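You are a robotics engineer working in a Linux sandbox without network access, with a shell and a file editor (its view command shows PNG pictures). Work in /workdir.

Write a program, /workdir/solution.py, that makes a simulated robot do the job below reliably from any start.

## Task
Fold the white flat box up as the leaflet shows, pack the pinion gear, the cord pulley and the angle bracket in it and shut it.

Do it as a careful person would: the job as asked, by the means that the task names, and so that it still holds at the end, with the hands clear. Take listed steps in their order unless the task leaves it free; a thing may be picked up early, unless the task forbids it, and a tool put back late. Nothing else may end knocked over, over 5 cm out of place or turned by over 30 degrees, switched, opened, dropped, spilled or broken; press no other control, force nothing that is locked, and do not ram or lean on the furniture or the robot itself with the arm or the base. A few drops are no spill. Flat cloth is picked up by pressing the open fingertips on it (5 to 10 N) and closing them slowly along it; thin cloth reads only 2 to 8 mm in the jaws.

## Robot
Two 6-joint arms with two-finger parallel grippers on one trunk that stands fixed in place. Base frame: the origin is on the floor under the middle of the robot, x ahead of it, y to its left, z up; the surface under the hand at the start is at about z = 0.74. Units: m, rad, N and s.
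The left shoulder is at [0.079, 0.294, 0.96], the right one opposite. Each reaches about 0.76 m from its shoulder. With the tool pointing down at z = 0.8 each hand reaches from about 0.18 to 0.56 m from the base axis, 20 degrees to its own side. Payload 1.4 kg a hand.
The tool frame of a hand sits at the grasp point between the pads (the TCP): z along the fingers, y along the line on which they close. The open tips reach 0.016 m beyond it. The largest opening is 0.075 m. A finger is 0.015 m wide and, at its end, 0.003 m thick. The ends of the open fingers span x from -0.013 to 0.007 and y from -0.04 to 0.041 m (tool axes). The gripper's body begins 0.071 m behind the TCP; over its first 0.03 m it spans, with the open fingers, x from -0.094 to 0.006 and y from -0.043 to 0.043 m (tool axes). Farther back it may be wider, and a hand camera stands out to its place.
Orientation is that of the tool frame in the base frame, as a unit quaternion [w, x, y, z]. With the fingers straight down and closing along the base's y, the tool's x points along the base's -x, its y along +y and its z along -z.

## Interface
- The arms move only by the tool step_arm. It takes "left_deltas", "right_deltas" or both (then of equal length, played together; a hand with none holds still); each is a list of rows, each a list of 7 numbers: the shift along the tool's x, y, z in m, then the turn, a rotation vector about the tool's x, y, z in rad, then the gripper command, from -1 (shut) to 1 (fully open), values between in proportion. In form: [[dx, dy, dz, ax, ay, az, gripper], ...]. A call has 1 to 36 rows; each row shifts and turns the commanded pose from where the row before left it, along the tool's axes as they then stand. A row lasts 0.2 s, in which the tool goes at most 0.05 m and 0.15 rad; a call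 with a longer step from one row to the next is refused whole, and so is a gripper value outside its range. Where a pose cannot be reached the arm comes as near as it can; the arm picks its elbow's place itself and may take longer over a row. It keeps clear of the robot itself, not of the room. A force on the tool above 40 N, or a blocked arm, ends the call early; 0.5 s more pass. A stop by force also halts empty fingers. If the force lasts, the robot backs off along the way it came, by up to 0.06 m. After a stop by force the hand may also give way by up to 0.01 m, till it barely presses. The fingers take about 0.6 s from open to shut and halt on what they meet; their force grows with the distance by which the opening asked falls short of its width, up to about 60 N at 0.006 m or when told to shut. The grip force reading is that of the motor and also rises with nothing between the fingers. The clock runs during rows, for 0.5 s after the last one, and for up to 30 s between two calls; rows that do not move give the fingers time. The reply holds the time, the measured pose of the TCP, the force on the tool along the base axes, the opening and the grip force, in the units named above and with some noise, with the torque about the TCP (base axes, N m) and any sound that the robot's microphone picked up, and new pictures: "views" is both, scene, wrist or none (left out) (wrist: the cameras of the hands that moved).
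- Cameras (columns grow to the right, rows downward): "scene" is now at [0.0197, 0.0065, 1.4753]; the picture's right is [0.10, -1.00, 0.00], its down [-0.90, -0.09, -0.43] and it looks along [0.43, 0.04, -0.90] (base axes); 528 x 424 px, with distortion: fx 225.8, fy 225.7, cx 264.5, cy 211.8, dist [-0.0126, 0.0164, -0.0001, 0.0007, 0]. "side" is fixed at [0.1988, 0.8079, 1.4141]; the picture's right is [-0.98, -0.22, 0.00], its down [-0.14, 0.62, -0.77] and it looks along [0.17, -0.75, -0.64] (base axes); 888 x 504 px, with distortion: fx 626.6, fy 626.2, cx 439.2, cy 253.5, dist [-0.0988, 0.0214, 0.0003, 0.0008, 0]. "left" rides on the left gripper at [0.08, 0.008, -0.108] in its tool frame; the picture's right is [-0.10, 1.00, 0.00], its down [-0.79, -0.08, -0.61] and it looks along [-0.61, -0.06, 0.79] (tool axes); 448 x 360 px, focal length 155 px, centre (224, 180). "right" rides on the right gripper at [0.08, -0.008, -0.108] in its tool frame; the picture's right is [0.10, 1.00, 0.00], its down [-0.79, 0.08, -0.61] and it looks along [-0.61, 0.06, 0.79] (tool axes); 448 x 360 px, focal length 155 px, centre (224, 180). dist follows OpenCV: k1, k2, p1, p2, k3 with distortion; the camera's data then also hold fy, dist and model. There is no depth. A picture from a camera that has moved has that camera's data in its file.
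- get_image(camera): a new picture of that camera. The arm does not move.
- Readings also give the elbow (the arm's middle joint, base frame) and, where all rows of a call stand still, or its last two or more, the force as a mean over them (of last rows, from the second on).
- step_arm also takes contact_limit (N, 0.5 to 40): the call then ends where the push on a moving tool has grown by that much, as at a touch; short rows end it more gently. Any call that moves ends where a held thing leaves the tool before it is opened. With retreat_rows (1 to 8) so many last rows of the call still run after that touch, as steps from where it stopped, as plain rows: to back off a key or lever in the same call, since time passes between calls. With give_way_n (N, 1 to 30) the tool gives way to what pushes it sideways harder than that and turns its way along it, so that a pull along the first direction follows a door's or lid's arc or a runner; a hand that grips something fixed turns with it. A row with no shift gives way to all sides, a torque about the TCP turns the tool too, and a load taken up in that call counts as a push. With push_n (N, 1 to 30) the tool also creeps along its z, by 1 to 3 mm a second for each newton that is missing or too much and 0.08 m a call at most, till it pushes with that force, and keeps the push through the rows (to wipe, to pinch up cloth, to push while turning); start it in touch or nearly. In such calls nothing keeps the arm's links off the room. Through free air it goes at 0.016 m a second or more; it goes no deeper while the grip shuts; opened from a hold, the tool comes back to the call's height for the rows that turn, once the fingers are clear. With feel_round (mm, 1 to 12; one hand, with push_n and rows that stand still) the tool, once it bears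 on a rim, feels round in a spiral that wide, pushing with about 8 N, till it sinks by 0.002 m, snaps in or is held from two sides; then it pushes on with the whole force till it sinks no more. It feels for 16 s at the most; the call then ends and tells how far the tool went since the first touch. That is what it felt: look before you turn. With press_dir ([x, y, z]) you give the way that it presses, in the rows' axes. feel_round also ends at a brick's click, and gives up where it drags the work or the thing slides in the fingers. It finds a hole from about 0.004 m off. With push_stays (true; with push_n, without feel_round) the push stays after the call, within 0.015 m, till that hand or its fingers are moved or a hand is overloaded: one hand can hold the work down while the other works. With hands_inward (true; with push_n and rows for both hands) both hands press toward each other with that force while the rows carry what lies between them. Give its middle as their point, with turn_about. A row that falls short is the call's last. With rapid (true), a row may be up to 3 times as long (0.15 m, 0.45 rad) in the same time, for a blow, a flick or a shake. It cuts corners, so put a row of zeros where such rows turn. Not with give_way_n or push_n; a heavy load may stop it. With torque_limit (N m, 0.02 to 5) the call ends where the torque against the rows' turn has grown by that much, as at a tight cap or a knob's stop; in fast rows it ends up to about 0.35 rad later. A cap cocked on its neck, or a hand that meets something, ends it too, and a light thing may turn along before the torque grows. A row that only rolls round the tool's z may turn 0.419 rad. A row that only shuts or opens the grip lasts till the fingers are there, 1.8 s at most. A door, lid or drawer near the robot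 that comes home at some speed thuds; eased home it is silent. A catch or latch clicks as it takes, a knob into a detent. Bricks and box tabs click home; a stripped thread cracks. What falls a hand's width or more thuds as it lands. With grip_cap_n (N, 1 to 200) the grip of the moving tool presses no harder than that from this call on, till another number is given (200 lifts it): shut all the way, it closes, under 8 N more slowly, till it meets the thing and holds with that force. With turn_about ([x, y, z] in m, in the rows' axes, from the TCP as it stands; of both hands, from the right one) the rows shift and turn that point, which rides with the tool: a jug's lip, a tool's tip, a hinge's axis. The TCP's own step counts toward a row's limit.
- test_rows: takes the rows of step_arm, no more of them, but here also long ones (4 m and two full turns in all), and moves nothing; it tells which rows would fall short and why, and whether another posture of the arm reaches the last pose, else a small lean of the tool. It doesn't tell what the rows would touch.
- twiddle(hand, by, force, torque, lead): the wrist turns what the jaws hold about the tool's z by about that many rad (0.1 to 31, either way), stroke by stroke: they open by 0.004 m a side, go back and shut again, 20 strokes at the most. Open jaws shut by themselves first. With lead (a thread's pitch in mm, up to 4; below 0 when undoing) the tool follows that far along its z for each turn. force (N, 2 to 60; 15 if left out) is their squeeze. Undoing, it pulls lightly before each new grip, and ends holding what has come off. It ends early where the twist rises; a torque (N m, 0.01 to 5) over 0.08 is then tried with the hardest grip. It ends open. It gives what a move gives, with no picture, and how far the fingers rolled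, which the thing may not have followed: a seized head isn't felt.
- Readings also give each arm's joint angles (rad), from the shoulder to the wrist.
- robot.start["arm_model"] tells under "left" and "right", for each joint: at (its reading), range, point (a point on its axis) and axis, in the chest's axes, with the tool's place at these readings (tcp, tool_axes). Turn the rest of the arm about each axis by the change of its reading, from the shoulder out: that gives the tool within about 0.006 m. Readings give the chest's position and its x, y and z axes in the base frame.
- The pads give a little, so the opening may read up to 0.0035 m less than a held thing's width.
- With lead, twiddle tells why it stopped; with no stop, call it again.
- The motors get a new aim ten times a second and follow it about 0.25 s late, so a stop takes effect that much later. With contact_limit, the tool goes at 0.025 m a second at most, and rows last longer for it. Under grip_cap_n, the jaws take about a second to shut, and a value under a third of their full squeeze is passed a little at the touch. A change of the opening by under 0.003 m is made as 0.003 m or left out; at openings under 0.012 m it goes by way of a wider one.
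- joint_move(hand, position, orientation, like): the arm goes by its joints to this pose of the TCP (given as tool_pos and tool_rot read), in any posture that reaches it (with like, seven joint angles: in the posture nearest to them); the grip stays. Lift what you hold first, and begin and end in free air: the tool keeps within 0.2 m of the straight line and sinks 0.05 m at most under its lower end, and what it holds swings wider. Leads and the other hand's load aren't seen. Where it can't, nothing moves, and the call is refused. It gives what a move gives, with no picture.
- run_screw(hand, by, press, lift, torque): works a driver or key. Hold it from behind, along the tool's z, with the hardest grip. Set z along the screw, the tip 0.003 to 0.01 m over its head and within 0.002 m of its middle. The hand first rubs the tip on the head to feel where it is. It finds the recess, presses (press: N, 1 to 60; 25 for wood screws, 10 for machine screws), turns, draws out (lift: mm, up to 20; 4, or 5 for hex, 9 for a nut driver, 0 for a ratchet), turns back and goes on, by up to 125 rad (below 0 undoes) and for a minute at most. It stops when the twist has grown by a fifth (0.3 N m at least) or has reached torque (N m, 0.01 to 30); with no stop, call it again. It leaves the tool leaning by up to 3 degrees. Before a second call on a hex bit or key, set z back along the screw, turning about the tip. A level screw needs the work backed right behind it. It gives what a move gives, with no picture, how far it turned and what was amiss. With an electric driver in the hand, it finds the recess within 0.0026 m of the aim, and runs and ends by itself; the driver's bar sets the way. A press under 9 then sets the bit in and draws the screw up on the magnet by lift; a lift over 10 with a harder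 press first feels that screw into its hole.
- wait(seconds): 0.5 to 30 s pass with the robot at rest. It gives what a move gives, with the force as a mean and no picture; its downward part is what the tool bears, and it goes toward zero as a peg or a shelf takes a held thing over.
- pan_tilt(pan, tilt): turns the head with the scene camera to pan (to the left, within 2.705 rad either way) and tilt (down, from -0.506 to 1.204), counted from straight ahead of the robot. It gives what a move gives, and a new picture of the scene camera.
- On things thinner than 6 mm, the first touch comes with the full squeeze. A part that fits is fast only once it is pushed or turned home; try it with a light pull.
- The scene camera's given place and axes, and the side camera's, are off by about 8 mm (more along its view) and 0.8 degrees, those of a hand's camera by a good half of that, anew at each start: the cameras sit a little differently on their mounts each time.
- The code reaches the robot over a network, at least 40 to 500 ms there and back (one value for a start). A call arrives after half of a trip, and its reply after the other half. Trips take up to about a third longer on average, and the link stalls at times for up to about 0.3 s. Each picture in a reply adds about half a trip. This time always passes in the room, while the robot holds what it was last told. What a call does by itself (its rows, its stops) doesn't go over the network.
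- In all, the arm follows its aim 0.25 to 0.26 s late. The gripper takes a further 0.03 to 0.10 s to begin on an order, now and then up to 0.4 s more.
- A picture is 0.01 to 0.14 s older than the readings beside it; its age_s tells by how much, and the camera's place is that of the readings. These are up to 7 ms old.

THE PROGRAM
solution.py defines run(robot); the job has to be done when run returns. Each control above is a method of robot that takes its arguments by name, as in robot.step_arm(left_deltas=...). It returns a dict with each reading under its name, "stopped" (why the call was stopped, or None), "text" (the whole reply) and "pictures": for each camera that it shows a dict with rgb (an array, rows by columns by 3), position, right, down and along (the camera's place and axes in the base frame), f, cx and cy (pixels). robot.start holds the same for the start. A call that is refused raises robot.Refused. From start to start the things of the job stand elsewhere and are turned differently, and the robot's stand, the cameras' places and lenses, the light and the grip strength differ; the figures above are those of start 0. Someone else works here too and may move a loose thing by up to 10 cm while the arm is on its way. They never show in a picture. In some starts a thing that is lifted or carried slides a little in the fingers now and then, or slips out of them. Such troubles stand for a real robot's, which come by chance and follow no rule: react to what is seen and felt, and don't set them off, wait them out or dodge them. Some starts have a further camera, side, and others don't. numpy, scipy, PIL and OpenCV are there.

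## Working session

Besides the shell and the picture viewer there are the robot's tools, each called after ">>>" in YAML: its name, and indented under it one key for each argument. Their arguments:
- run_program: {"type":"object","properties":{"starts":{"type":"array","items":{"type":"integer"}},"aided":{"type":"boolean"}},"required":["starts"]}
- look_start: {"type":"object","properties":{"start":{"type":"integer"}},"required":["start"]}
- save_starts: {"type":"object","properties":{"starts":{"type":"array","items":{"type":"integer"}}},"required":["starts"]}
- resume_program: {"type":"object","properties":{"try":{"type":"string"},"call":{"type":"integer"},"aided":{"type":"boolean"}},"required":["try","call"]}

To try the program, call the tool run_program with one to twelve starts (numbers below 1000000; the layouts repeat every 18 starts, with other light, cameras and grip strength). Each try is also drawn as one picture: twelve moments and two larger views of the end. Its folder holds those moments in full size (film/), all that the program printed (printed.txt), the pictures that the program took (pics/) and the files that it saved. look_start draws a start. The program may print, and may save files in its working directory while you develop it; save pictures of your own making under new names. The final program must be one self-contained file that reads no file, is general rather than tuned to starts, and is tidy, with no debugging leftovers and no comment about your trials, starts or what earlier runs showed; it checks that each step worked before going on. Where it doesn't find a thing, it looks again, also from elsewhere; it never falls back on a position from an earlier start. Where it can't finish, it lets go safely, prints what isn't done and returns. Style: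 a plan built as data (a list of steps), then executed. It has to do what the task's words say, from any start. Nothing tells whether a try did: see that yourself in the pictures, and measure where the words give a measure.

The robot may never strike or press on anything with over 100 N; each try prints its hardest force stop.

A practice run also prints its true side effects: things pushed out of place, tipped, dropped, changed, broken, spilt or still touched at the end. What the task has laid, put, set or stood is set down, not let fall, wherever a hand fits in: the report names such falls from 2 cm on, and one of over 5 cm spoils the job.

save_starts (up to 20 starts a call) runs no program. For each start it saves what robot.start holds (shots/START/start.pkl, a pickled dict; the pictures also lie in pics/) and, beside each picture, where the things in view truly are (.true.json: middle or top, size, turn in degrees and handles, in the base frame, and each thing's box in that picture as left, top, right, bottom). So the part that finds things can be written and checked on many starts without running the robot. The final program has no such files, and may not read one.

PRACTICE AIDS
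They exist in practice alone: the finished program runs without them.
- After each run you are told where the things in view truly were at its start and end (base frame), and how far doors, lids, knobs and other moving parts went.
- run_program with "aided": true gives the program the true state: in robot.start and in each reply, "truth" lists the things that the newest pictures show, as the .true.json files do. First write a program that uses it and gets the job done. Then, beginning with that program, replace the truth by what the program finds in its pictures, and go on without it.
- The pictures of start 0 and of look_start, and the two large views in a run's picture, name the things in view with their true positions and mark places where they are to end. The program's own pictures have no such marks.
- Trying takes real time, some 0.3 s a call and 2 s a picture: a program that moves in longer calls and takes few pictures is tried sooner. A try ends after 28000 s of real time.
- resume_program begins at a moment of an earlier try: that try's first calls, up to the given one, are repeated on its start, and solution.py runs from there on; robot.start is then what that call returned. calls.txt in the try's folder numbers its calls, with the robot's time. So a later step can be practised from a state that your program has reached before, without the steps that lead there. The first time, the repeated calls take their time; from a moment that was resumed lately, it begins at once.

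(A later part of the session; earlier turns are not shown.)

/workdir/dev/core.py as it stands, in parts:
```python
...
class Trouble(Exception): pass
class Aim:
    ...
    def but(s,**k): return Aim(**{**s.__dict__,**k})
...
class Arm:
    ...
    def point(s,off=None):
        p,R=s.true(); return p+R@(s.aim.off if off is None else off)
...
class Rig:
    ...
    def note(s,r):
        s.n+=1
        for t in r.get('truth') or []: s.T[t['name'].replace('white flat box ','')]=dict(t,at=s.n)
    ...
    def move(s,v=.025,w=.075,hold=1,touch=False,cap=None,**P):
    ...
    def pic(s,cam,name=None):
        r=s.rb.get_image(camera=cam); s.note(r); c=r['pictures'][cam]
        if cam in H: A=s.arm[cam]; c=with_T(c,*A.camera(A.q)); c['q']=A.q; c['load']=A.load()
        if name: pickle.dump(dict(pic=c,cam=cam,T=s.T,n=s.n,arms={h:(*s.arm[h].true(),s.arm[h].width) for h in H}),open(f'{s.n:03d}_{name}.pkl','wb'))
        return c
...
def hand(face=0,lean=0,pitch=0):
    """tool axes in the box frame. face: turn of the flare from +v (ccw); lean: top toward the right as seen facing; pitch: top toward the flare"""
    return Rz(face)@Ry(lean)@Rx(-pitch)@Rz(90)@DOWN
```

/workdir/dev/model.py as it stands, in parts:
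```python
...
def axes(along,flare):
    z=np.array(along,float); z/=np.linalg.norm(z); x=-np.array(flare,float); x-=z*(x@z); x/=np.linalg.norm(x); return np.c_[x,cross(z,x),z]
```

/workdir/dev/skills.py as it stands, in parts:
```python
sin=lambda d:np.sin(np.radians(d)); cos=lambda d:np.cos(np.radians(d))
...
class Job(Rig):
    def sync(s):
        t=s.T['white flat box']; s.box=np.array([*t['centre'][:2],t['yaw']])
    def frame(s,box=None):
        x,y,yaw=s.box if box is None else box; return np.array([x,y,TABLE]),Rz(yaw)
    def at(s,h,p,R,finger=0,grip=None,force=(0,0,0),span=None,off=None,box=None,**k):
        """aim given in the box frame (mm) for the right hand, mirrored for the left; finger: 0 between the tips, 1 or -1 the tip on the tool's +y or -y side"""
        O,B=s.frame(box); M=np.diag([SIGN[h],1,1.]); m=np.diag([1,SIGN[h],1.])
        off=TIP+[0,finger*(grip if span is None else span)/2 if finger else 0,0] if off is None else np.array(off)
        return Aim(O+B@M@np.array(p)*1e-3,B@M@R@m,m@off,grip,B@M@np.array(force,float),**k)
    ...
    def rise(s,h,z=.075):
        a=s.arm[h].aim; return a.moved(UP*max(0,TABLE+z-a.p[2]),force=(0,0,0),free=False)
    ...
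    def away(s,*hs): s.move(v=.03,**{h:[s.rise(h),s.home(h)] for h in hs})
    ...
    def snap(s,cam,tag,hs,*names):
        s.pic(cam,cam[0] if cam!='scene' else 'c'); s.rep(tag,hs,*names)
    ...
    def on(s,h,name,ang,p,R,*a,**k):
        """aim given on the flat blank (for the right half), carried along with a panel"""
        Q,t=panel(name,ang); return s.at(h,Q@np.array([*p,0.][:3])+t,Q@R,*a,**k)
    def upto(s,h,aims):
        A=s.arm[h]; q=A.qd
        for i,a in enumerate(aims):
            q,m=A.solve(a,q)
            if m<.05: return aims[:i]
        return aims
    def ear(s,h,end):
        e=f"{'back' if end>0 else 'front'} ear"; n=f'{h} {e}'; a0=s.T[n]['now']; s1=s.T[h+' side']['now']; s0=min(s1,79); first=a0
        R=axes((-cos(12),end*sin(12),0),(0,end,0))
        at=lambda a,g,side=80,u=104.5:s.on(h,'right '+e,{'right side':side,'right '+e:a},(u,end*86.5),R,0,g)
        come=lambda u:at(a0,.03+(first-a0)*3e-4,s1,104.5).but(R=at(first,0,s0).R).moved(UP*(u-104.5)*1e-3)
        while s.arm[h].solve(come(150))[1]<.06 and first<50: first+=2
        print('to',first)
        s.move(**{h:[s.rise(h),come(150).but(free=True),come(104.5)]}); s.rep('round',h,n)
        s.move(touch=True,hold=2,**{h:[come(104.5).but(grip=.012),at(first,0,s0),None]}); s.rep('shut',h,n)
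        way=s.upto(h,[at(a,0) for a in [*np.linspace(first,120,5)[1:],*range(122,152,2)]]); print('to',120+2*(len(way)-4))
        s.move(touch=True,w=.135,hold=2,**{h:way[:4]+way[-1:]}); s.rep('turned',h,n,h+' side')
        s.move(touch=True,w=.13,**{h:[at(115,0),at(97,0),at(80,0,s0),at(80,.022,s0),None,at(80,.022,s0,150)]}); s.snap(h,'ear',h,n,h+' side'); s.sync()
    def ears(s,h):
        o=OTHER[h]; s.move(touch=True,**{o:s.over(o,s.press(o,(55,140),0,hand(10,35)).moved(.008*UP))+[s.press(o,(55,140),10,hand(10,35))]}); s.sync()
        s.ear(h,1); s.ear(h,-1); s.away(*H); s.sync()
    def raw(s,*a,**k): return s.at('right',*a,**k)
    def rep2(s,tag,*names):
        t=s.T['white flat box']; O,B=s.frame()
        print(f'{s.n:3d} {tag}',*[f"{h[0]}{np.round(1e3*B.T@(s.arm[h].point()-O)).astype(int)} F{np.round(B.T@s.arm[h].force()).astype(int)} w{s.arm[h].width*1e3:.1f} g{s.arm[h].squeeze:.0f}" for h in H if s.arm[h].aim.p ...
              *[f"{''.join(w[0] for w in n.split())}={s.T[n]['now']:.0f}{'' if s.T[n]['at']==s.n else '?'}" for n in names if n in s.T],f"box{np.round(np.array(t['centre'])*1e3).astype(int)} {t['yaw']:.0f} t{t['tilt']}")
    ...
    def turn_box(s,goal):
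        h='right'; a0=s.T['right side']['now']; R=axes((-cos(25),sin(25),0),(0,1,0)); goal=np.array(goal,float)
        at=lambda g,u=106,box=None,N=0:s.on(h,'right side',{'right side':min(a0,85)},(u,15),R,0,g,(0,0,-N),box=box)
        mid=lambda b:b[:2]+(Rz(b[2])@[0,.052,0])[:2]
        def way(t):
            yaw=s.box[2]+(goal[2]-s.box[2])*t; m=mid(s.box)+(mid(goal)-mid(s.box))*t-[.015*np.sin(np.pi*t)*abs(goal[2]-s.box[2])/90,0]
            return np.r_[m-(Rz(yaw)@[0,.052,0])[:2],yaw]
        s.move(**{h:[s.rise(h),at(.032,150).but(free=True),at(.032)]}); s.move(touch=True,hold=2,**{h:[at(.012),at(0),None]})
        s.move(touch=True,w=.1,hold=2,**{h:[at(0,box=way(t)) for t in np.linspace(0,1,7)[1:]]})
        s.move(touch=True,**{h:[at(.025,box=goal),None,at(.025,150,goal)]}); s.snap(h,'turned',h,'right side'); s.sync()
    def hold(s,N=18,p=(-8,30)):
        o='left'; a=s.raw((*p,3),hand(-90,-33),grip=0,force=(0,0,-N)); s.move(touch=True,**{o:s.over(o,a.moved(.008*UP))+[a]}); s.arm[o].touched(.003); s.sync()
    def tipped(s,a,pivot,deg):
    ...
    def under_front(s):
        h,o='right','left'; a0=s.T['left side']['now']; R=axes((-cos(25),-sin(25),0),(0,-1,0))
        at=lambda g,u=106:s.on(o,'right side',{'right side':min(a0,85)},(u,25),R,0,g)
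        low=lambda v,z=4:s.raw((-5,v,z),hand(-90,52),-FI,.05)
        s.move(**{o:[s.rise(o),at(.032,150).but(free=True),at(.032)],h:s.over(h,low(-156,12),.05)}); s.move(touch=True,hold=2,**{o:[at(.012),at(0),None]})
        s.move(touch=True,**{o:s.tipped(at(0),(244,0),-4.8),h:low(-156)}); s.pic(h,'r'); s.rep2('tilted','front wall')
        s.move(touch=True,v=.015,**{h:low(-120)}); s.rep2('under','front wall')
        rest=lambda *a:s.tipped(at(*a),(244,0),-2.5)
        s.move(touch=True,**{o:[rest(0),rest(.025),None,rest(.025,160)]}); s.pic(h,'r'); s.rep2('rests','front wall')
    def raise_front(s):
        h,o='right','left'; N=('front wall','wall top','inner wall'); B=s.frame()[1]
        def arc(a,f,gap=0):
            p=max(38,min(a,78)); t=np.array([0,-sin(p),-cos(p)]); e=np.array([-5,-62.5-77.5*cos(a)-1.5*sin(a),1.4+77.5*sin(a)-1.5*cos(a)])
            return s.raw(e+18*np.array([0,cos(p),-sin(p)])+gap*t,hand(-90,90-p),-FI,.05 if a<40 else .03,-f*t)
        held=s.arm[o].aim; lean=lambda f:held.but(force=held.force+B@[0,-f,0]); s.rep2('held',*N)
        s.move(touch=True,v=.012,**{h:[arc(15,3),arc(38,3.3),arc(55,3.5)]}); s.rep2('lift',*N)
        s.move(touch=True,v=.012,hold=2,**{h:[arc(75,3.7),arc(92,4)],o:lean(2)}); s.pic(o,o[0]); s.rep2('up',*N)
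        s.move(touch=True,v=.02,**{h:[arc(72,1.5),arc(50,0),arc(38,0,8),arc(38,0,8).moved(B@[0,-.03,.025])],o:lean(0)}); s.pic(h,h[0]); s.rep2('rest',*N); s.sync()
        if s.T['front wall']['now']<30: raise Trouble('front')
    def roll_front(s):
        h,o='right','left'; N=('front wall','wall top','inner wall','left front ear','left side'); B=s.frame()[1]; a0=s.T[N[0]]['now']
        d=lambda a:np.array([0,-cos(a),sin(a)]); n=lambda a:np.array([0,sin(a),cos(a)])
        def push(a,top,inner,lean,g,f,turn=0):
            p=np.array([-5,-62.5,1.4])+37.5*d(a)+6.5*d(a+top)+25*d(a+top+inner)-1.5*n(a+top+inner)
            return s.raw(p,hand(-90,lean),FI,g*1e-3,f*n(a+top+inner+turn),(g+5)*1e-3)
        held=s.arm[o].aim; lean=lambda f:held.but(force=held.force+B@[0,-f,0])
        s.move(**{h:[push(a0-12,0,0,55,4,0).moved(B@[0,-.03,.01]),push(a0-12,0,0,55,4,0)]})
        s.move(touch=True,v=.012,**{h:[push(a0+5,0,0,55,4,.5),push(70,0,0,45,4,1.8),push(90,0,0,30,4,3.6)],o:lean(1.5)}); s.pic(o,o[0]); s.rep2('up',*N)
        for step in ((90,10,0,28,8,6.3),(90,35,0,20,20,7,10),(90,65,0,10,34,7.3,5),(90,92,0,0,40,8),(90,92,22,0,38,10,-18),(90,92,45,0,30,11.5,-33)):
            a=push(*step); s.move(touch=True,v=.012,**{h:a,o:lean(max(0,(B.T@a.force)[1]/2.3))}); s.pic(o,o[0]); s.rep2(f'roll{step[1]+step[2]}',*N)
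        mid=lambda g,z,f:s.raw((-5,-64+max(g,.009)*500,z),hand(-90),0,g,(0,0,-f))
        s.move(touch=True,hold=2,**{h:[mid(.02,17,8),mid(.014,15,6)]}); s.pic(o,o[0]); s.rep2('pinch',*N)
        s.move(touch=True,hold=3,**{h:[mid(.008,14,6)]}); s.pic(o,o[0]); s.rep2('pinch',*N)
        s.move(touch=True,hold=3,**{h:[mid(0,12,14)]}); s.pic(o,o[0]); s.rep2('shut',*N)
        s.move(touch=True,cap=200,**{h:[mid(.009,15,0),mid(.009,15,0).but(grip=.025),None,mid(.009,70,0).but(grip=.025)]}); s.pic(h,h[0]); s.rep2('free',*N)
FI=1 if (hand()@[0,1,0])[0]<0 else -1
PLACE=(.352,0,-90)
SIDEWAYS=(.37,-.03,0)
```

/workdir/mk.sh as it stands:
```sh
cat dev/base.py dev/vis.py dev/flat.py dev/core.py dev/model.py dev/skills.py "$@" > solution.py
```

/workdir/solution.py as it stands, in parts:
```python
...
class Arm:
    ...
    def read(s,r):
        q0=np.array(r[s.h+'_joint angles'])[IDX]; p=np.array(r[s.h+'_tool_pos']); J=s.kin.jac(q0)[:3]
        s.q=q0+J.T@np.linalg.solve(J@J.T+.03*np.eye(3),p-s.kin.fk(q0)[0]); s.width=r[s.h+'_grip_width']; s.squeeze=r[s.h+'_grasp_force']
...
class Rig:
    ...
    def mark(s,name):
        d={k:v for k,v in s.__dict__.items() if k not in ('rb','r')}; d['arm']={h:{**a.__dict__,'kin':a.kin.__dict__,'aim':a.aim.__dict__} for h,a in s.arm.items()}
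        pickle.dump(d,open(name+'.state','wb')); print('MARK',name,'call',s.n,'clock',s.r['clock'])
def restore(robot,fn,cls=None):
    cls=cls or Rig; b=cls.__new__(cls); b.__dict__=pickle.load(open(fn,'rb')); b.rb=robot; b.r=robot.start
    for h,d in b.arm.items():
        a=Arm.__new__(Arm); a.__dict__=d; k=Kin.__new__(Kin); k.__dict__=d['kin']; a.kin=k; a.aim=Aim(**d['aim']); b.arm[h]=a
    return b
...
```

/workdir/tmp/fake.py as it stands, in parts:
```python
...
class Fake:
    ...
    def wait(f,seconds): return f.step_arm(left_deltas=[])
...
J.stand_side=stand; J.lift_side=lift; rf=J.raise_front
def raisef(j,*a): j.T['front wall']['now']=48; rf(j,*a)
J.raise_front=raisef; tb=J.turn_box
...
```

View /workdir/tmp/a.png

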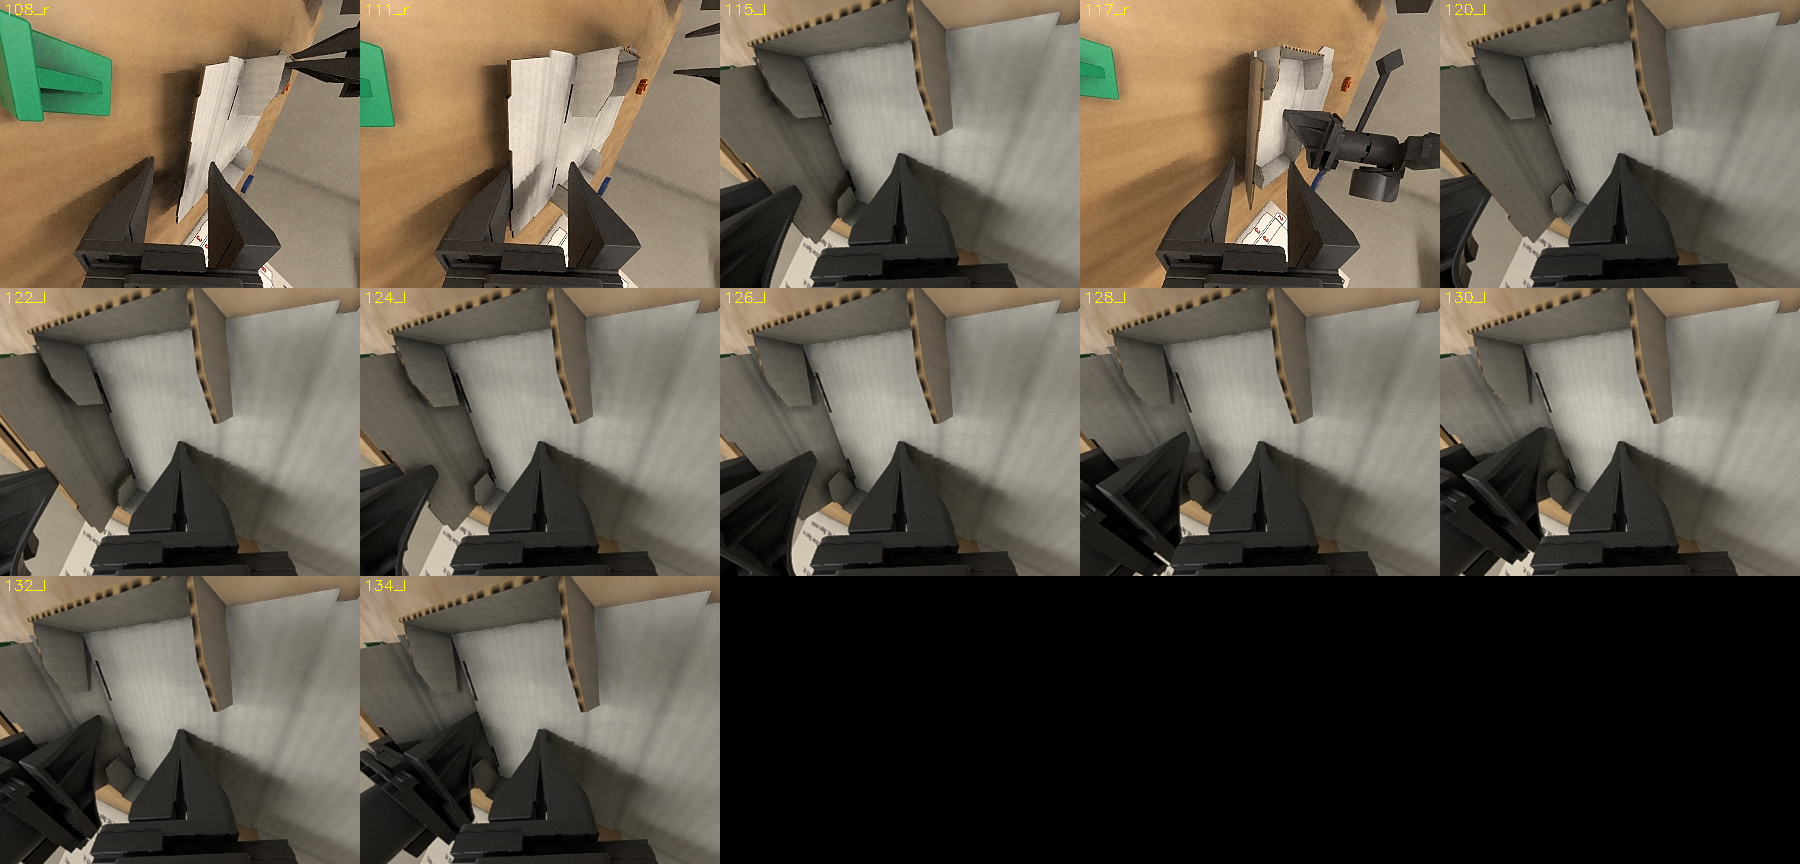

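```bash
cd /workdir && python3 - <<'E'
s=open('dev/skills.py').read(); old=open('runs/026_start5/solution.py').read()
a=s.index("    def raise_front(s)"); b=s.index("FI=1 if")
s=s[:a]+old[old.index("    def raise_front(s)"):old.index("FI=1 if")]+s[b:]
s=s.replace("{'right side':min(a0,85)}","{'right side':91}")
s=s.replace("[at(115,0),at(97,0),at(80,0,s0),at(80,.022,s0),None,at(80,.022,s0,150)]","[at(115,0),at(97,0,86),at(82,0,91),at(82,.022,91),None,at(82,.022,91,150)]")
open('dev/skills.py','w').write(s)
E
cat > tmp/e2.py <<'E'
def run(robot):
    s=restore(robot,'/workdir/runs/030_start5/ears.state',Job); s.sync()
    s.turn_box(SIDEWAYS); s.away('right'); s.mark('side')
    s.under_front(); s.hold(); s.mark('under'); s.raise_front(); s.mark('raised')
    s.roll_front(); s.away('right'); s.away('left'); s.snap('scene','front',(),'left side','right side'); s.mark('front')
E
sh mk.sh tmp/e2.py && python3 tmp/fake.py 5 | tail -30; sed -n '/def raise_front/,/^FI/p' dev/skills.py | cut -c1-200 | sed -n 8,16p
```

```text
to 120
fake ok 83 s
        s.move(touch=True,v=.012,hold=2,**{h:[arc(75,3.7),arc(92,4)],o:lean(2)}); s.pic(o,o[0]); s.rep2('up',*N)
        R=axes((0,1,0),(1,0,0)); at=lambda a,b,g=0,f=0,v=-121:s.on(h,'inner wall',{'front wall':a,'wall top':b/2,'inner wall':b/2},(-5,v),R,0,g,(0,0,-f))
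        s.move(touch=True,v=.012,hold=2,**{h:[arc(72,1.5),at(55,3,.014),at(50,3),None],o:lean(0)}); s.rep2('pinched',*N)
        s.move(**{o:s.rise(o,.06)}); s.hold(12,(0,112))
        way=s.upto(h,[at(35,20,0,7)]+[at(max(12,40-b/3),b,0,9.5) for b in range(45,136,5)]); print('to',40+5*(len(way)-1))
        s.move(touch=True,w=.12,hold=3,**{h:way[:-1:4]+way[-1:]}); s.rep2('hem',*N); s.pic(o,'l'); s.rep2('hem',*N)
        s.move(touch=True,w=.12,**{h:[at(25,85,0,5),at(45,55),at(45,55,.028),None,at(45,55,.028,0,-160)]}); s.pic(h,h[0]); s.rep2('rest',*N); s.sync()
        if s.T['front wall']['now']<25: raise Trouble('front')
    def roll_front(s):
```

>>> resume_program:
  try: "030_start5"
  call: 98
  aided: true

```text
start 5: the program ran to its end; ended at 308 s after 47 calls; force stops 0; side effects: none; picture: runs/031_start5/film.png
truly, at the start (base frame, m): white flat box middle [0.326, -0.022, 0.741], turned -68.0 degrees; pinion gear middle [0.318, 0.199, 0.751], turned 121.0 degrees; white flat box inside top [0.327, -0.022, 0.743], turned -68.0 degrees; cord pulley middle [0.202, -0.224, 0.75], turned 76.0 degrees; angle bracket middle [0.3, -0.235, 0.751], turned 76.0 degrees; white flat box left side middle [0.286, 0.075, 0.741], turned to 0.0 degrees (shut 90.0, open 0.0); white flat box left back ear middle [0.361, 0.105, 0.741], turned to 0.0 degrees (shut 90.0, open 0.0); white flat box right front ear middle [0.289, -0.15, 0.741], turned to 0.0 degrees (shut 90.0, open 0.0); white flat box back wall middle [0.401, 0.008, 0.741], turned to -0.0 degrees (shut 90.0, open 0.0); white flat box left front ear middle [0.21, 0.044, 0.741], turned to 0.0 degrees (shut 90.0, open 0.0); white flat box left lid wing middle [0.438, 0.126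, 0.741], turned to 0.0 degrees (shut 90.0, open 0.0); white flat box right side middle [0.365, -0.12, 0.741], turned to 0.0 degrees (shut 90.0, open 0.0); white flat box lid middle [0.472, 0.037, 0.741], turned to -0.0 degrees (shut 90.0, open 0.0); white flat box front wall middle [0.25, -0.053, 0.741], turned to -0.0 degrees (shut 90.0, open 0.0); white flat box wall top middle [0.23, -0.061, 0.741], turned to -0.0 degrees (shut 90.0, open 0.0); white flat box right back ear middle [0.44, -0.089, 0.741], turned to 0.0 degrees (shut 90.0, open 0.0)
truly, at the end (base frame, m): white flat box middle [0.372, -0.025, 0.742], turned 0.0 degrees; pinion gear middle [0.332, 0.37, 0.751], turned 121.0 degrees; white flat box inside top [0.372, -0.023, 0.743], turned 0.0 degrees; cord pulley middle [0.202, -0.224, 0.75], turned 76.0 degrees; angle bracket middle [0.3, -0.235, 0.751], turned 76.0 degrees; white flat box lid flap middle [0.373, 0.204, 0.742], turned to 0.2 degrees (shut 90.0, open 0.0); white flat box inner wall middle [0.372, -0.114, 0.793], turned to 44.8 degrees (shut 90.0, open 0.0); white flat box wall top middle [0.372, -0.114, 0.772], turned to 0.2 degrees (shut 90.0, open 0.0); white flat box left lid wing middle [0.277, 0.136, 0.742], turned to 0.2 degrees (shut 90.0, open 0.0); white flat box left front ear middle [0.305, -0.088, 0.763], turned to 79.1 degrees (shut 90.0, open 0.0); white flat box lid middle [0.373, 0.133, 0.742], turned to -0.0 degrees (shut 90.0, open 0.0); white flat box front wall middle [0.372, -0.099, 0.756], turned to 49.7 degrees (shut 90.0, open 0.0); white flat box right front ear middle [0.439, -0.089, 0.763], turned to 78.7 degrees (shut 90.0, open 0.0); white flat box right lid wing middle [0.468, 0.134, 0.742], turned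 to 0.2 degrees (shut 90.0, open 0.0); white flat box left back ear middle [0.303, 0.04, 0.763], turned to 75.3 degrees (shut 90.0, open 0.0); white flat box left side middle [0.283, -0.024, 0.76], turned to 81.1 degrees (shut 90.0, open 0.0)
truly, parts that move: white flat box left side turns from 90 (shut) to 0 (open) degrees: 0 at the start, 0 to 146.2 on the way, 81.1 at the end; white flat box left back ear turns from 90 (shut) to 0 (open) degrees: 0 at the start, -28 to 145.5 on the way, 75.3 at the end; white flat box right front ear turns from 90 (shut) to 0 (open) degrees: 0 at the start, -22.7 to 149.5 on the way, 78.7 at the end; white flat box back wall turns from 90 (shut) to 0 (open) degrees: -0 at the start, -5.2 to 1.6 on the way, -0 at the end; white flat box left front ear turns from 90 (shut) to 0 (open) degrees: 0 at the start, -28 to 149.2 on the way, 79.1 at the end; white flat box left lid wing turns from 90 (shut) to 0 (open) degrees: 0 at the start, 0 to 0.2 on the way, 0.2 at the end; white flat box right side turns from 90 (shut) to 0 (open) degrees: 0 at the start, 0 to 143.9 on the way, 80.7 at the end; white flat box lid turns from 90 (shut) to 0 (open) degrees: -0 at the start, -0.1 to 4 on the way, -0 at the end
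01   46] F[0 0 2] w2.2 g54 fw=52 wt=1 iw=1 box[371 -28 741] -1 t0
   dz 1.5
to 120
119 hem l[ -2 115   3] F[  1   0 -12] w0.0 g42 r[ -6 -94  12] F[ 0  1 -6] w2.2 g54 fw=-0 wt=8 iw=124 box[371 -27 742] -1 t0
120 hem l[ -2 115   3] F[  1   0 -12] w0.0 g42 r[ -6 -94  12] F[ 0  1 -6] w2.2 g54 fw=-0 wt=8 iw=124 box[371 -27 742] -1 t0
122 rest l[ -2 115   3] F[  1   0 -12] w0.0 g42 r[ -5 -82  86] F[0 1 3] w28.1 g0 fw=26 wt=1 iw=65 box[371 -27 742] -1 t0
MARK raised call 122 clock 276.7
   dz -1.9
126 up l[-12  33   3] F[  0  -2 -17] w0.0 g41 r[ -7 -64  32] F[ 0  5 -1] w44.6 g2 fw=89 wt=1 iw=65 lfe=89 ls=80 box[370 -26 741] -1 t0
127 roll58 l[-12  33   3] F[  0  -2 -17] w0.0 g41 r[ -6 -39  58] F[ 0  4 -2] w36.4 g1 fw=89 wt=1 iw=65 lfe=89 ls=80 box[370 -26 741] -1 t0
128 roll48 l[-12  33   3] F[  0  -1 -17] w0.0 g42 r[ -7 -38  42] F[-1  1 -3] w36.0 g0 fw=85 wt=5 iw=97 lfe=88 ls=80 box[370 -26 741] -1 t0
129 roll40 l[-11  33   3] F[  0   0 -17] w0.0 g41 r[ -7 -37  31] F[-1  0 -6] w36.0 g0 fw=88 wt=8 iw=116 lfe=89 ls=81 box[370 -26 741] -1 t0
130 roll40 l[-11  33   3] F[  0   0 -17] w0.0 g41 r[ -7 -37  31] F[-1  0 -6] w36.0 g0 fw=88 wt=8 iw=116 lfe=89 ls=81 box[370 -26 741] -1 t0
131 roll33 l[-11  33   3] F[  0   0 -17] w0.0 g41 r[ -8 -42  13] F[ 0 -1 -1] w36.0 g0 fw=73 wt=1 iw=77 lfe=86 ls=82 box[370 -26 741] -1 t0
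132 roll33 l[-11  33   3] F[  0   0 -17] w0.0 g41 r[ -8 -42  13] F[ 0 -1 -1] w36.0 g0 fw=71 wt=1 iw=71 lfe=85 ls=82 box[370 -26 741] -1 t0
133 roll27 l[-11  33   3] F[  0   0 -17] w0.0 g41 r[-12 -59   2] F[ 0  0 -3] w29.2 g0 fw=57 wt=1 iw=66 lfe=82 ls=82 box[370 -26 741] -1 t0
134 roll27 l[-11  33   3] F[  0   0 -17] w0.0 g41 r[-12 -59   2] F[ 0  0 -3] w29.2 g0 fw=57 wt=1 iw=66 lfe=82 ls=82 box[370 -26 741] -1 t0
136 pinch l[-11  33   3] F[  0   0 -17] w0.0 g41 r[-12 -68   2] F[ 0  0 -4] w14.4 g2 fw=75 wt=-2 iw=48 lfe=86 ls=81 box[370 -26 741] -1 t0
   !! 137 ['stopped in row 2 (right hand): the held thing left the tool; the commanded pose is now the measured one']
138 pinch l[-12  28   8] F[  0   0 -20] w0.0 g42 r[-12 -66   3] F[0 0 0] w13.3 g2 fw=78 wt=-2 iw=40 lfe=87 ls=81 box[370 -25 742] -1 t0
140 shut l[-10  30   6] F[  0   0 -19] w0.0 g41 r[ -8 -63   4] F[ 1  0 -8] w2.9 g13 fw=90 wt=-6 iw=16 lfe=90 ls=81 box[372 -25 742] 0 t0
142 free l[-10  30   7] F[  0   0 -19] w0.0 g41 r[ -4 -61  65] F[0 0 4] w25.2 g0 fw=64 wt=0 iw=44 lfe=83 ls=81 box[372 -25 743] 0 t1
145 front left side=81 right side=81? box[372 -25 742] 0 t0
MARK front call 145 clock 307.6
```

```bash
cd /workdir && ls runs | tail -4 && cat runs/031_start5/printed.txt | head -14 | cut -c1-170; python3 dev/sheet.py 031_start5 l 4 420 150 124 140; sed -n '/def roll_front/,/^FI/p' dev/skills.py
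```

```text
028_start5
029_start5
030_start5
031_start5
103 turned r[ 15.2 108.8  62.6] F[ 0.1 -0.6  1.7] w24.8 g0 right side=86 box[373 -30 742] -1 t0
MARK side call 104 clock 240.5
108 tilted l[-87  29  37] F[0 0 1] w2.2 g54 r[ -10 -157    3] F[1 0 1] w50.0 g0 fw=1 box[372 -30 757] -1 t5
109 under l[-87  29  37] F[0 0 1] w2.2 g54 r[  -4 -121    5] F[ 0  1 -2] w50.0 g0 fw=1 box[372 -30 757] -1 t5
111 rests l[-84  30  83] F[0 0 1] w24.8 g0 r[  -4 -121    5] F[ 0  1 -2] w50.0 g0 fw=1 box[372 -30 751] -1 t5
   dz -1.6
MARK under call 112 clock 256.7
112 held l[-9 31  3] F[  0   0 -18] w0.0 g41 r[  -2 -123    4] F[ 0  1 -1] w50.0 g1 fw=10 wt=5 iw=4 box[371 -28 741] -1 t0
113 lift l[-9 30  3] F[  0   0 -18] w0.0 g41 r[ -2 -93  52] F[-1  2  0] w30.2 g1 fw=57 wt=7 iw=5 box[371 -28 741] -1 t0
115 up l[-11  30   3] F[  1  -1 -16] w0.0 g41 r[ -3 -56  62] F[-1  4 -3] w30.6 g2 fw=91 wt=8 iw=5 box[371 -28 741] -1 t0
116 pinched l[-9 31  3] F[  0   0 -17] w0.0 g40 r[  -3 -101   46] F[0 0 2] w2.2 g54 fw=52 wt=1 iw=1 box[371 -28 741] -1 t0
   dz 1.5
to 120
119 hem l[ -2 115   3] F[  1   0 -12] w0.0 g42 r[ -6 -94  12] F[ 0  1 -6] w2.2 g54 fw=-0 wt=8 iw=124 box[371 -27 742] -1 t0
    def roll_front(s):
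        h,o='right','left'; N=('front wall','wall top','inner wall','left front ear','left side'); B=s.frame()[1]; a0=s.T[N[0]]['now']
        def near(a,f,g=.046,back=0):
            out=1.5+11*np.tan(np.radians(max(0,40-a))); n=np.array([0,sin(a),cos(a)])
            return s.raw(np.array([-5,-62.5-33*cos(a),1.4+33*sin(a)])-out*n+back*np.array([0,-sin(50),cos(50)]),hand(-90,50),-FI,g,f*n)
        far=lambda v,z,lean,g,fv,fz:s.raw((-5,v,z),hand(-90,lean),FI,g*1e-3,(0,fv,fz))
        s.move(**{h:[s.rise(h,.1),near(a0-12,0,.052,50).but(free=True)],o:s.rise(o,.06)}); s.hold()
        held=s.arm[o].aim; lean=lambda f:held.but(force=held.force+B@[0,-f,0])
        s.move(touch=True,v=.012,**{h:[near(a0-12,0,.052),near(a0+5,1,.05),near(55,3,.05),near(72,4.3,.048),near(87,5,.044)],o:[None,lean(2)]}); s.pic(o,o[0]); s.rep2('up',*N)
        for step in ((-39,58,45,36,4,-1),(-37,48,28,35,2,-5),(-36,40,10,37,1,-8.5),(-38,33,0,35,.5,-10),(-42,27,0,29,0,-11.5)):
            s.move(touch=True,v=.012,**{h:far(*step),o:lean(max(0,step[4]/2))}); s.rep2(f'roll{step[1]}',*N)
            if step[1]<45: s.pic(o,o[0]); s.rep2(f'roll{step[1]}',*N)
        mid=lambda g,z,f:s.raw((-5,-64+max(g,.009)*500,z),hand(-90),0,g,(0,0,-f))
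        s.move(touch=True,hold=2,**{h:[mid(.02,22,11),mid(.014,19,9)]}); s.pic(o,o[0]); s.rep2('pinch',*N)
        s.move(touch=True,hold=3,**{h:[mid(.009,15,9)]}); s.pic(o,o[0]); s.rep2('pinch',*N)
        s.move(touch=True,hold=3,**{h:[mid(0,13,14)]}); s.pic(o,o[0]); s.rep2('shut',*N)
        s.move(touch=True,cap=200,**{h:[mid(.009,15,0),mid(.009,15,0).but(grip=.025),None,mid(.009,70,0).but(grip=.025)]}); s.pic(h,h[0]); s.rep2('free',*N)
FI=1 if (hand()@[0,1,0])[0]<0 else -1
```

View /workdir/tmp/a.png

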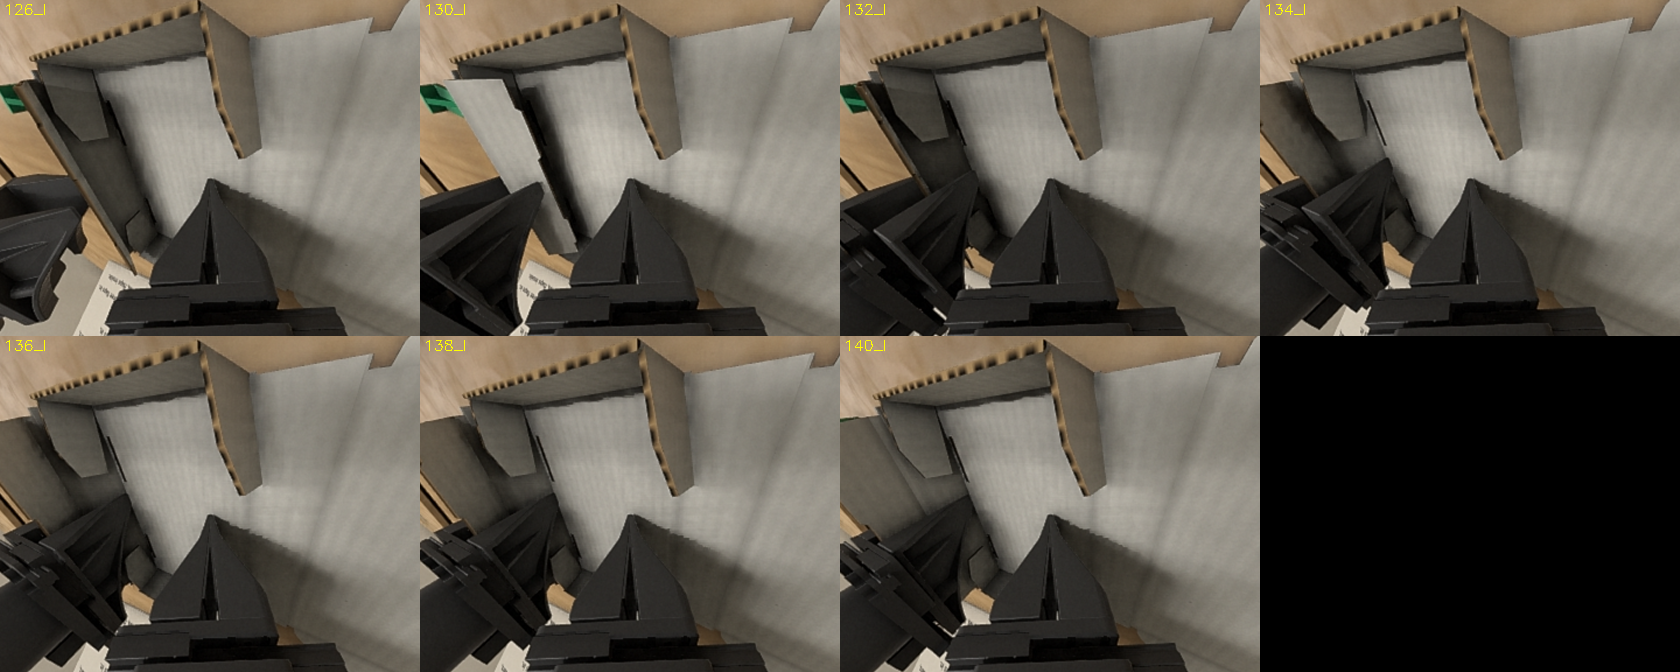

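```bash
cd /workdir && python3 - <<'E'
s=open('dev/skills.py').read()
a=s.index("        for step in ((-39,58,45,36"); b=s.index("FI=1 if")
s=s[:a]+'''        for step in ((-43,57,45,33,4,-1),(-41,47,28,28,2.5,-4.5),(-42,39,12,24.5,1,-7),(-44.5,33,0,20.5,0,-9),(-48,28,0,16,0,-10)):
            s.move(touch=True,v=.012,**{h:far(*step),o:lean(max(0,step[4]/2))})
            if step[1]<45: s.pic(o,o[0])
            s.rep2(f'roll{step[1]}',*N)
        mid=lambda g,z,f:s.raw((-5,-64+max(g,.009)*500,z),hand(-90),0,g,(0,0,-f))
        s.move(touch=True,hold=3,**{h:[mid(.011,22,9)]}); s.pic(o,o[0]); s.rep2('pinch',*N)
        s.move(touch=True,hold=3,**{h:[mid(0,18,10)]}); s.pic(o,o[0]); s.rep2('shut',*N)
        s.move(touch=True,hold=3,**{h:[mid(0,14,20)]}); s.pic(o,o[0]); s.rep2('down',*N); s.mark('shut')
        s.move(touch=True,cap=200,**{h:[mid(0,18,0),mid(.009,18,0).but(grip=.025),None,mid(.009,70,0).but(grip=.025)]}); s.pic(h,h[0]); s.rep2('free',*N)
'''+s[b:]
open('dev/skills.py','w').write(s)
E
cat > tmp/e2.py <<'E'
def run(robot):
    s=restore(robot,'/workdir/runs/031_start5/raised.state',Job); s.sync()
    s.roll_front(); s.away('right'); s.away('left'); s.snap('scene','front',(),'left side','right side'); s.mark('front')
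E
sh mk.sh tmp/e2.py && python3 tmp/fake.py 5 | tail -30
```

```text
fake ok 32 s
```

>>> resume_program:
  try: "031_start5"
  call: 122
  aided: true

```text
start 5: the program ran to its end; ended at 309 s after 23 calls; force stops 0; side effects: none; picture: runs/032_start5/film.png
truly, at the start (base frame, m): white flat box middle [0.326, -0.022, 0.741], turned -68.0 degrees; pinion gear middle [0.318, 0.199, 0.751], turned 121.0 degrees; white flat box inside top [0.327, -0.022, 0.743], turned -68.0 degrees; cord pulley middle [0.202, -0.224, 0.75], turned 76.0 degrees; angle bracket middle [0.3, -0.235, 0.751], turned 76.0 degrees; white flat box left side middle [0.286, 0.075, 0.741], turned to 0.0 degrees (shut 90.0, open 0.0); white flat box left back ear middle [0.361, 0.105, 0.741], turned to 0.0 degrees (shut 90.0, open 0.0); white flat box right front ear middle [0.289, -0.15, 0.741], turned to 0.0 degrees (shut 90.0, open 0.0); white flat box back wall middle [0.401, 0.008, 0.741], turned to -0.0 degrees (shut 90.0, open 0.0); white flat box left front ear middle [0.21, 0.044, 0.741], turned to 0.0 degrees (shut 90.0, open 0.0); white flat box left lid wing middle [0.438, 0.126, 0.741], turned to 0.0 degrees (shut 90.0, open 0.0); white flat box right side middle [0.365, -0.12, 0.741], turned to 0.0 degrees (shut 90.0, open 0.0); white flat box lid middle [0.472, 0.037, 0.741], turned to -0.0 degrees (shut 90.0, open 0.0); white flat box front wall middle [0.25, -0.053, 0.741], turned to -0.0 degrees (shut 90.0, open 0.0); white flat box wall top middle [0.23, -0.061, 0.741], turned to -0.0 degrees (shut 90.0, open 0.0); white flat box right back ear middle [0.44, -0.089, 0.741], turned to 0.0 degrees (shut 90.0, open 0.0)
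truly, at the end (base frame, m): white flat box middle [0.368, -0.022, 0.741], turned -1.0 degrees; pinion gear middle [0.332, 0.37, 0.751], turned 121.0 degrees; white flat box inside top [0.368, -0.021, 0.743], turned -1.0 degrees; cord pulley middle [0.202, -0.224, 0.75], turned 76.0 degrees; angle bracket middle [0.3, -0.235, 0.751], turned 76.0 degrees; white flat box lid flap middle [0.371, 0.207, 0.742], turned to 0.2 degrees (shut 90.0, open 0.0); white flat box inner wall middle [0.367, -0.098, 0.789], turned to 74.1 degrees (shut 90.0, open 0.0); white flat box wall top middle [0.367, -0.11, 0.774], turned to 11.5 degrees (shut 90.0, open 0.0); white flat box left lid wing middle [0.275, 0.139, 0.742], turned to 0.2 degrees (shut 90.0, open 0.0); white flat box lid middle [0.37, 0.135, 0.742], turned to -0.0 degrees (shut 90.0, open 0.0); white flat box left front ear middle [0.301, -0.083, 0.762], turned to 82.6 degrees (shut 90.0, open 0.0); white flat box front wall middle [0.367, -0.097, 0.756], turned to 51.5 degrees (shut 90.0, open 0.0); white flat box right front ear middle [0.433, -0.085, 0.762], turned to 82.6 degrees (shut 90.0, open 0.0); white flat box right lid wing middle [0.466, 0.136, 0.742], turned to 0.1 degrees (shut 90.0, open 0.0); white flat box left back ear middle [0.301, 0.043, 0.762], turned to 75.3 degrees (shut 90.0, open 0.0); white flat box back wall middle [0.369, 0.059, 0.742], turned to 0.0 degrees (shut 90.0, open 0.0)
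truly, parts that move: white flat box left side turns from 90 (shut) to 0 (open) degrees: 0 at the start, 0 to 90.7 on the way, 84.9 at the end; white flat box left back ear turns from 90 (shut) to 0 (open) degrees: 0 at the start, 0 to 75.4 on the way, 75.3 at the end; white flat box right front ear turns from 90 (shut) to 0 (open) degrees: 0 at the start, 0 to 93.6 on the way, 82.6 at the end; white flat box back wall turns from 90 (shut) to 0 (open) degrees: -0 at the start, -0.1 to 1.6 on the way, 0 at the end; white flat box left front ear turns from 90 (shut) to 0 (open) degrees: 0 at the start, 0 to 94 on the way, 82.6 at the end; white flat box left lid wing turns from 90 (shut) to 0 (open) degrees: 0 at the start, 0 to 0.2 on the way, 0.2 at the end; white flat box right side turns from 90 (shut) to 0 (open) degrees: 0 at the start, 0 to 90.9 on the way, 84.9 at the end; white flat box lid turns from 90 (shut) to 0 (open) degrees: -0 at the start, -0 to 0.8 on the way, -0 at the end
   dz -1.9
126 up l[-12  32   3] F[  0  -2 -17] w0.0 g41 r[ -7 -64  32] F[0 5 0] w44.6 g1 fw=89 wt=1 iw=65 lfe=89 ls=80 box[370 -26 741] -1 t0
127 roll57 l[-12  32   3] F[  0  -2 -17] w0.0 g42 r[ -7 -41  58] F[ 0  4 -2] w33.1 g1 fw=88 wt=1 iw=65 lfe=89 ls=80 box[370 -26 741] -1 t0
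128 roll47 l[-12  32   3] F[  0  -1 -17] w0.0 g42 r[ -7 -40  44] F[ 0  2 -5] w29.2 g0 fw=88 wt=5 iw=91 lfe=89 ls=80 box[370 -26 741] -1 t0
130 roll39 l[-12  32   3] F[  0   0 -17] w0.0 g41 r[ -7 -41  33] F[ 0  0 -5] w25.9 g1 fw=89 wt=7 iw=113 lfe=89 ls=80 box[370 -26 741] -1 t0
132 roll33 l[-11  33   3] F[  0   0 -18] w0.0 g41 r[ -7 -42  30] F[ 0 -1 -9] w21.2 g6 fw=90 wt=10 iw=119 lfe=90 ls=81 box[370 -26 741] -1 t0
134 roll28 l[-11  33   3] F[  0   0 -18] w0.0 g41 r[ -6 -46  30] F[  0   0 -13] w19.1 g32 fw=90 wt=11 iw=122 lfe=90 ls=81 box[370 -26 741] -1 t0
136 pinch l[-11  33   3] F[  0   0 -18] w0.0 g41 r[ -6 -56  30] F[  1   0 -16] w16.6 g46 fw=90 wt=15 iw=123 lfe=90 ls=82 box[370 -26 741] -1 t0
138 shut l[-11  33   3] F[  0   0 -18] w0.0 g41 r[ -6 -56  30] F[  1   0 -19] w14.4 g34 fw=91 wt=17 iw=127 lfe=90 ls=84 box[370 -26 741] -1 t0
140 down l[-11  33   3] F[  0   0 -18] w0.0 g42 r[ -8 -58  29] F[  1   0 -30] w12.2 g54 fw=91 wt=25 iw=127 lfe=90 ls=84 box[370 -26 741] -1 t0
MARK shut call 140 clock 299.1
142 free l[-11  33   3] F[  0   0 -18] w0.0 g41 r[ -5 -58  70] F[0 0 2] w24.8 g0 fw=52 wt=12 iw=74 lfe=83 ls=85 box[370 -26 741] -1 t0
145 front left side=85? right side=85? box[368 -22 741] -1 t0
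MARK front call 145 clock 308.5
```

```bash
cd /workdir && python3 - <<'E'
s=open('dev/skills.py').read()
s=s.replace("low=lambda v,z=4:s.raw((-5,v,z)","low=lambda v,z=4:s.raw((-42,v,z)").replace("low(-120)","low(-125)")
s=s.replace("def hold(s,N=18,p=(-8,30)):","def hold(s,N=18,p=(-8,30),lean=-33):").replace("hand(-90,-33),grip=0","hand(-90,lean),grip=0")
a=s.index("    def raise_front(s)"); b=s.index("FI=1 if")
s=s[:a]+'''    def raise_front(s):
        h,o='right','left'; N=('front wall','wall top','inner wall'); B=s.frame()[1]; U=-42
        d=lambda a:np.array([0,-cos(a),sin(a)]); n=lambda a:np.array([0,sin(a),cos(a)])
        def arc(a,f):
            p=max(38,min(a,64))
            return s.raw(np.array([U,-100,1.4])+40*d(a)-1.5*n(a)-11*d(max(a,38)),hand(-90,90-p),-FI,.04 if a<40 else .024 if a<70 else .016,f*n(a))
        s.hold(22,(2,-81),-38); held=s.arm[o].aim; lean=lambda a:held.but(force=held.force-.5*a.force*[1,1,0],free=False); s.rep2('held',*N); k=1
        for part in (((20,3),(42,5.4)),((60,6.6),(75,6.8)),((90,6.8),(102,6.8))):
            way=[arc(a,k*f) for a,f in part]; s.move(touch=True,v=.012,**{h:way,o:[lean(a) for a in way]}); s.pic(o,o[0]); s.rep2(f'A{part[-1][0]} k{k:.2f}',*N)
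            k*=1+np.clip(150*(way[-1].p-s.arm[h].point())@B@n(part[-1][0])/part[-1][1],-.15,.15)
        s.note(s.rb.wait(seconds=6)); R=axes((0,1,0),(1,0,0))
        at=lambda a,b,g=0,f=0,v=-121,u=U:s.on(h,'inner wall',{'front wall':a,'wall top':b},(u,v),R,0,g,f*n(a))
        s.move(touch=True,v=.015,hold=2,**{h:[arc(85,3.5),arc(64,.5),at(0,66,.014),at(0,66),None],o:held.but(free=False)}); s.rep2('pinched',*N)
        s.move(**{o:s.rise(o,.06)}); s.hold(); way=s.upto(h,[at(a,66-a/12,0,min(3,a/8)) for a in range(8,73,4)]); print('to',4+4*len(way))
        s.move(touch=True,w=.1,hold=5,**{h:way[:-1:4]+way[-1:]}); s.pic(o,'l'); s.rep2('lifted',*N)
        s.move(touch=True,w=.12,**{h:[at(36,62),at(36,62,.028),None,at(36,62,.028,0,-160)]}); s.pic(h,h[0]); s.rep2('rest',*N); s.sync()
        if s.T['front wall']['now']<20 or s.T['wall top']['now']<35: raise Trouble('front')
    def roll_front(s):
        h,o='right','left'; N=('front wall','wall top','inner wall','left front ear','left side'); B=s.frame()[1]; a0=s.T[N[0]]['now']
        def near(a,f,g=.046,back=0):
            out=1.5+8*np.tan(np.radians(max(0,40-a))); n=np.array([0,sin(a),cos(a)])
            return s.raw(np.array([-5,-62.5-30*cos(a),1.4+30*sin(a)])-out*n+back*np.array([0,-sin(50),cos(50)]),hand(-90,50),-FI,g,f*n)
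        far=lambda v,z,lean,g,fv,fz:s.raw((-5,v,z),hand(-90,lean),FI,g*1e-3,(0,fv,fz))
        s.move(**{h:[s.rise(h,.1),near(a0-10,0,.056,50).but(free=True)]})
        held=s.arm[o].aim; lean=lambda f:held.but(force=held.force+B@[0,-f,0])
        s.move(touch=True,v=.012,**{h:[near(a0-10,0,.056),near(a0+5,1.5,.054),near(55,4.5,.052),near(72,6,.048),near(87,6.6,.044)],o:[None,lean(3)]}); s.pic(o,o[0]); s.rep2('up',*N)
        for step in ((-38,55,42,36,5,-1),(-35,42,22,33,2.5,-5),(-35,33,8,32,1,-8),(-38,25,0,27.5,0,-10),(-43,20,0,21,0,-11)):
            s.move(touch=True,v=.012,**{h:far(*step),o:lean(max(0,step[4]/2))})
            if step[1]<45: s.pic(o,o[0])
            s.rep2(f'roll{step[1]}',*N)
        mid=lambda g,z,f:s.raw((-5,-64+max(g,.009)*500,z),hand(-90),0,g,(0,0,-f))
        s.move(touch=True,hold=3,**{h:[mid(.013,17,10)]}); s.pic(o,o[0]); s.rep2('pinch',*N)
        s.move(touch=True,hold=3,**{h:[mid(0,16,10)]}); s.pic(o,o[0]); s.rep2('shut',*N)
        s.move(touch=True,hold=3,**{h:[mid(0,14,20)]}); s.pic(o,o[0]); s.rep2('down',*N); s.mark('shut')
        s.move(touch=True,cap=200,**{h:[mid(0,18,0),mid(.009,18,0).but(grip=.025),None,mid(.009,70,0).but(grip=.025)]}); s.pic(h,h[0]); s.rep2('free',*N)
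'''+s[b:]
open('dev/skills.py','w').write(s)
E
cat > tmp/e2.py <<'E'
def run(robot):
    s=restore(robot,'/workdir/runs/031_start5/side.state',Job); s.sync()
    s.under_front(); s.sync(); s.raise_front(); s.mark('raised')
    s.roll_front(); s.away('right'); s.away('left'); s.snap('scene','front',(),'left side','right side'); s.mark('front')
E
sed -i "s/j.T\['front wall'\]\['now'\]=48;/j.T['front wall']['now']=30; j.T['wall top']['now']=60;/" tmp/fake.py
sh mk.sh tmp/e2.py && python3 tmp/fake.py 5 | tail -30
```

```text
tight at call 112 hands/platform/table [29. 69. 16.] hold 423
tight at call 113 hands/platform/table [46. 69. 18.] raise_front 444
tight at call 115 hands/platform/table [37. 69. 24.] raise_front 444
tight at call 117 hands/platform/table [23. 70. 24.] raise_front 444
tight at call 120 hands/platform/table [27. 70. 24.] raise_front 448
tight at call 121 hands/platform/table [29. 70. 33.] raise_front 449
tight at call 122 hands/platform/table [29. 70. 26.] hold 423
to 68
tight at call 123 hands/platform/table [ 9. 70. 22.] raise_front 450
tight at call 125 hands/platform/table [23. 73. 22.] raise_front 451
tight at call 135 hands/platform/table [ 46. 108.  26.] roll_front 463
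tight at call 137 hands/platform/table [ 47. 108.  26.] roll_front 463
fake ok 65 s
```

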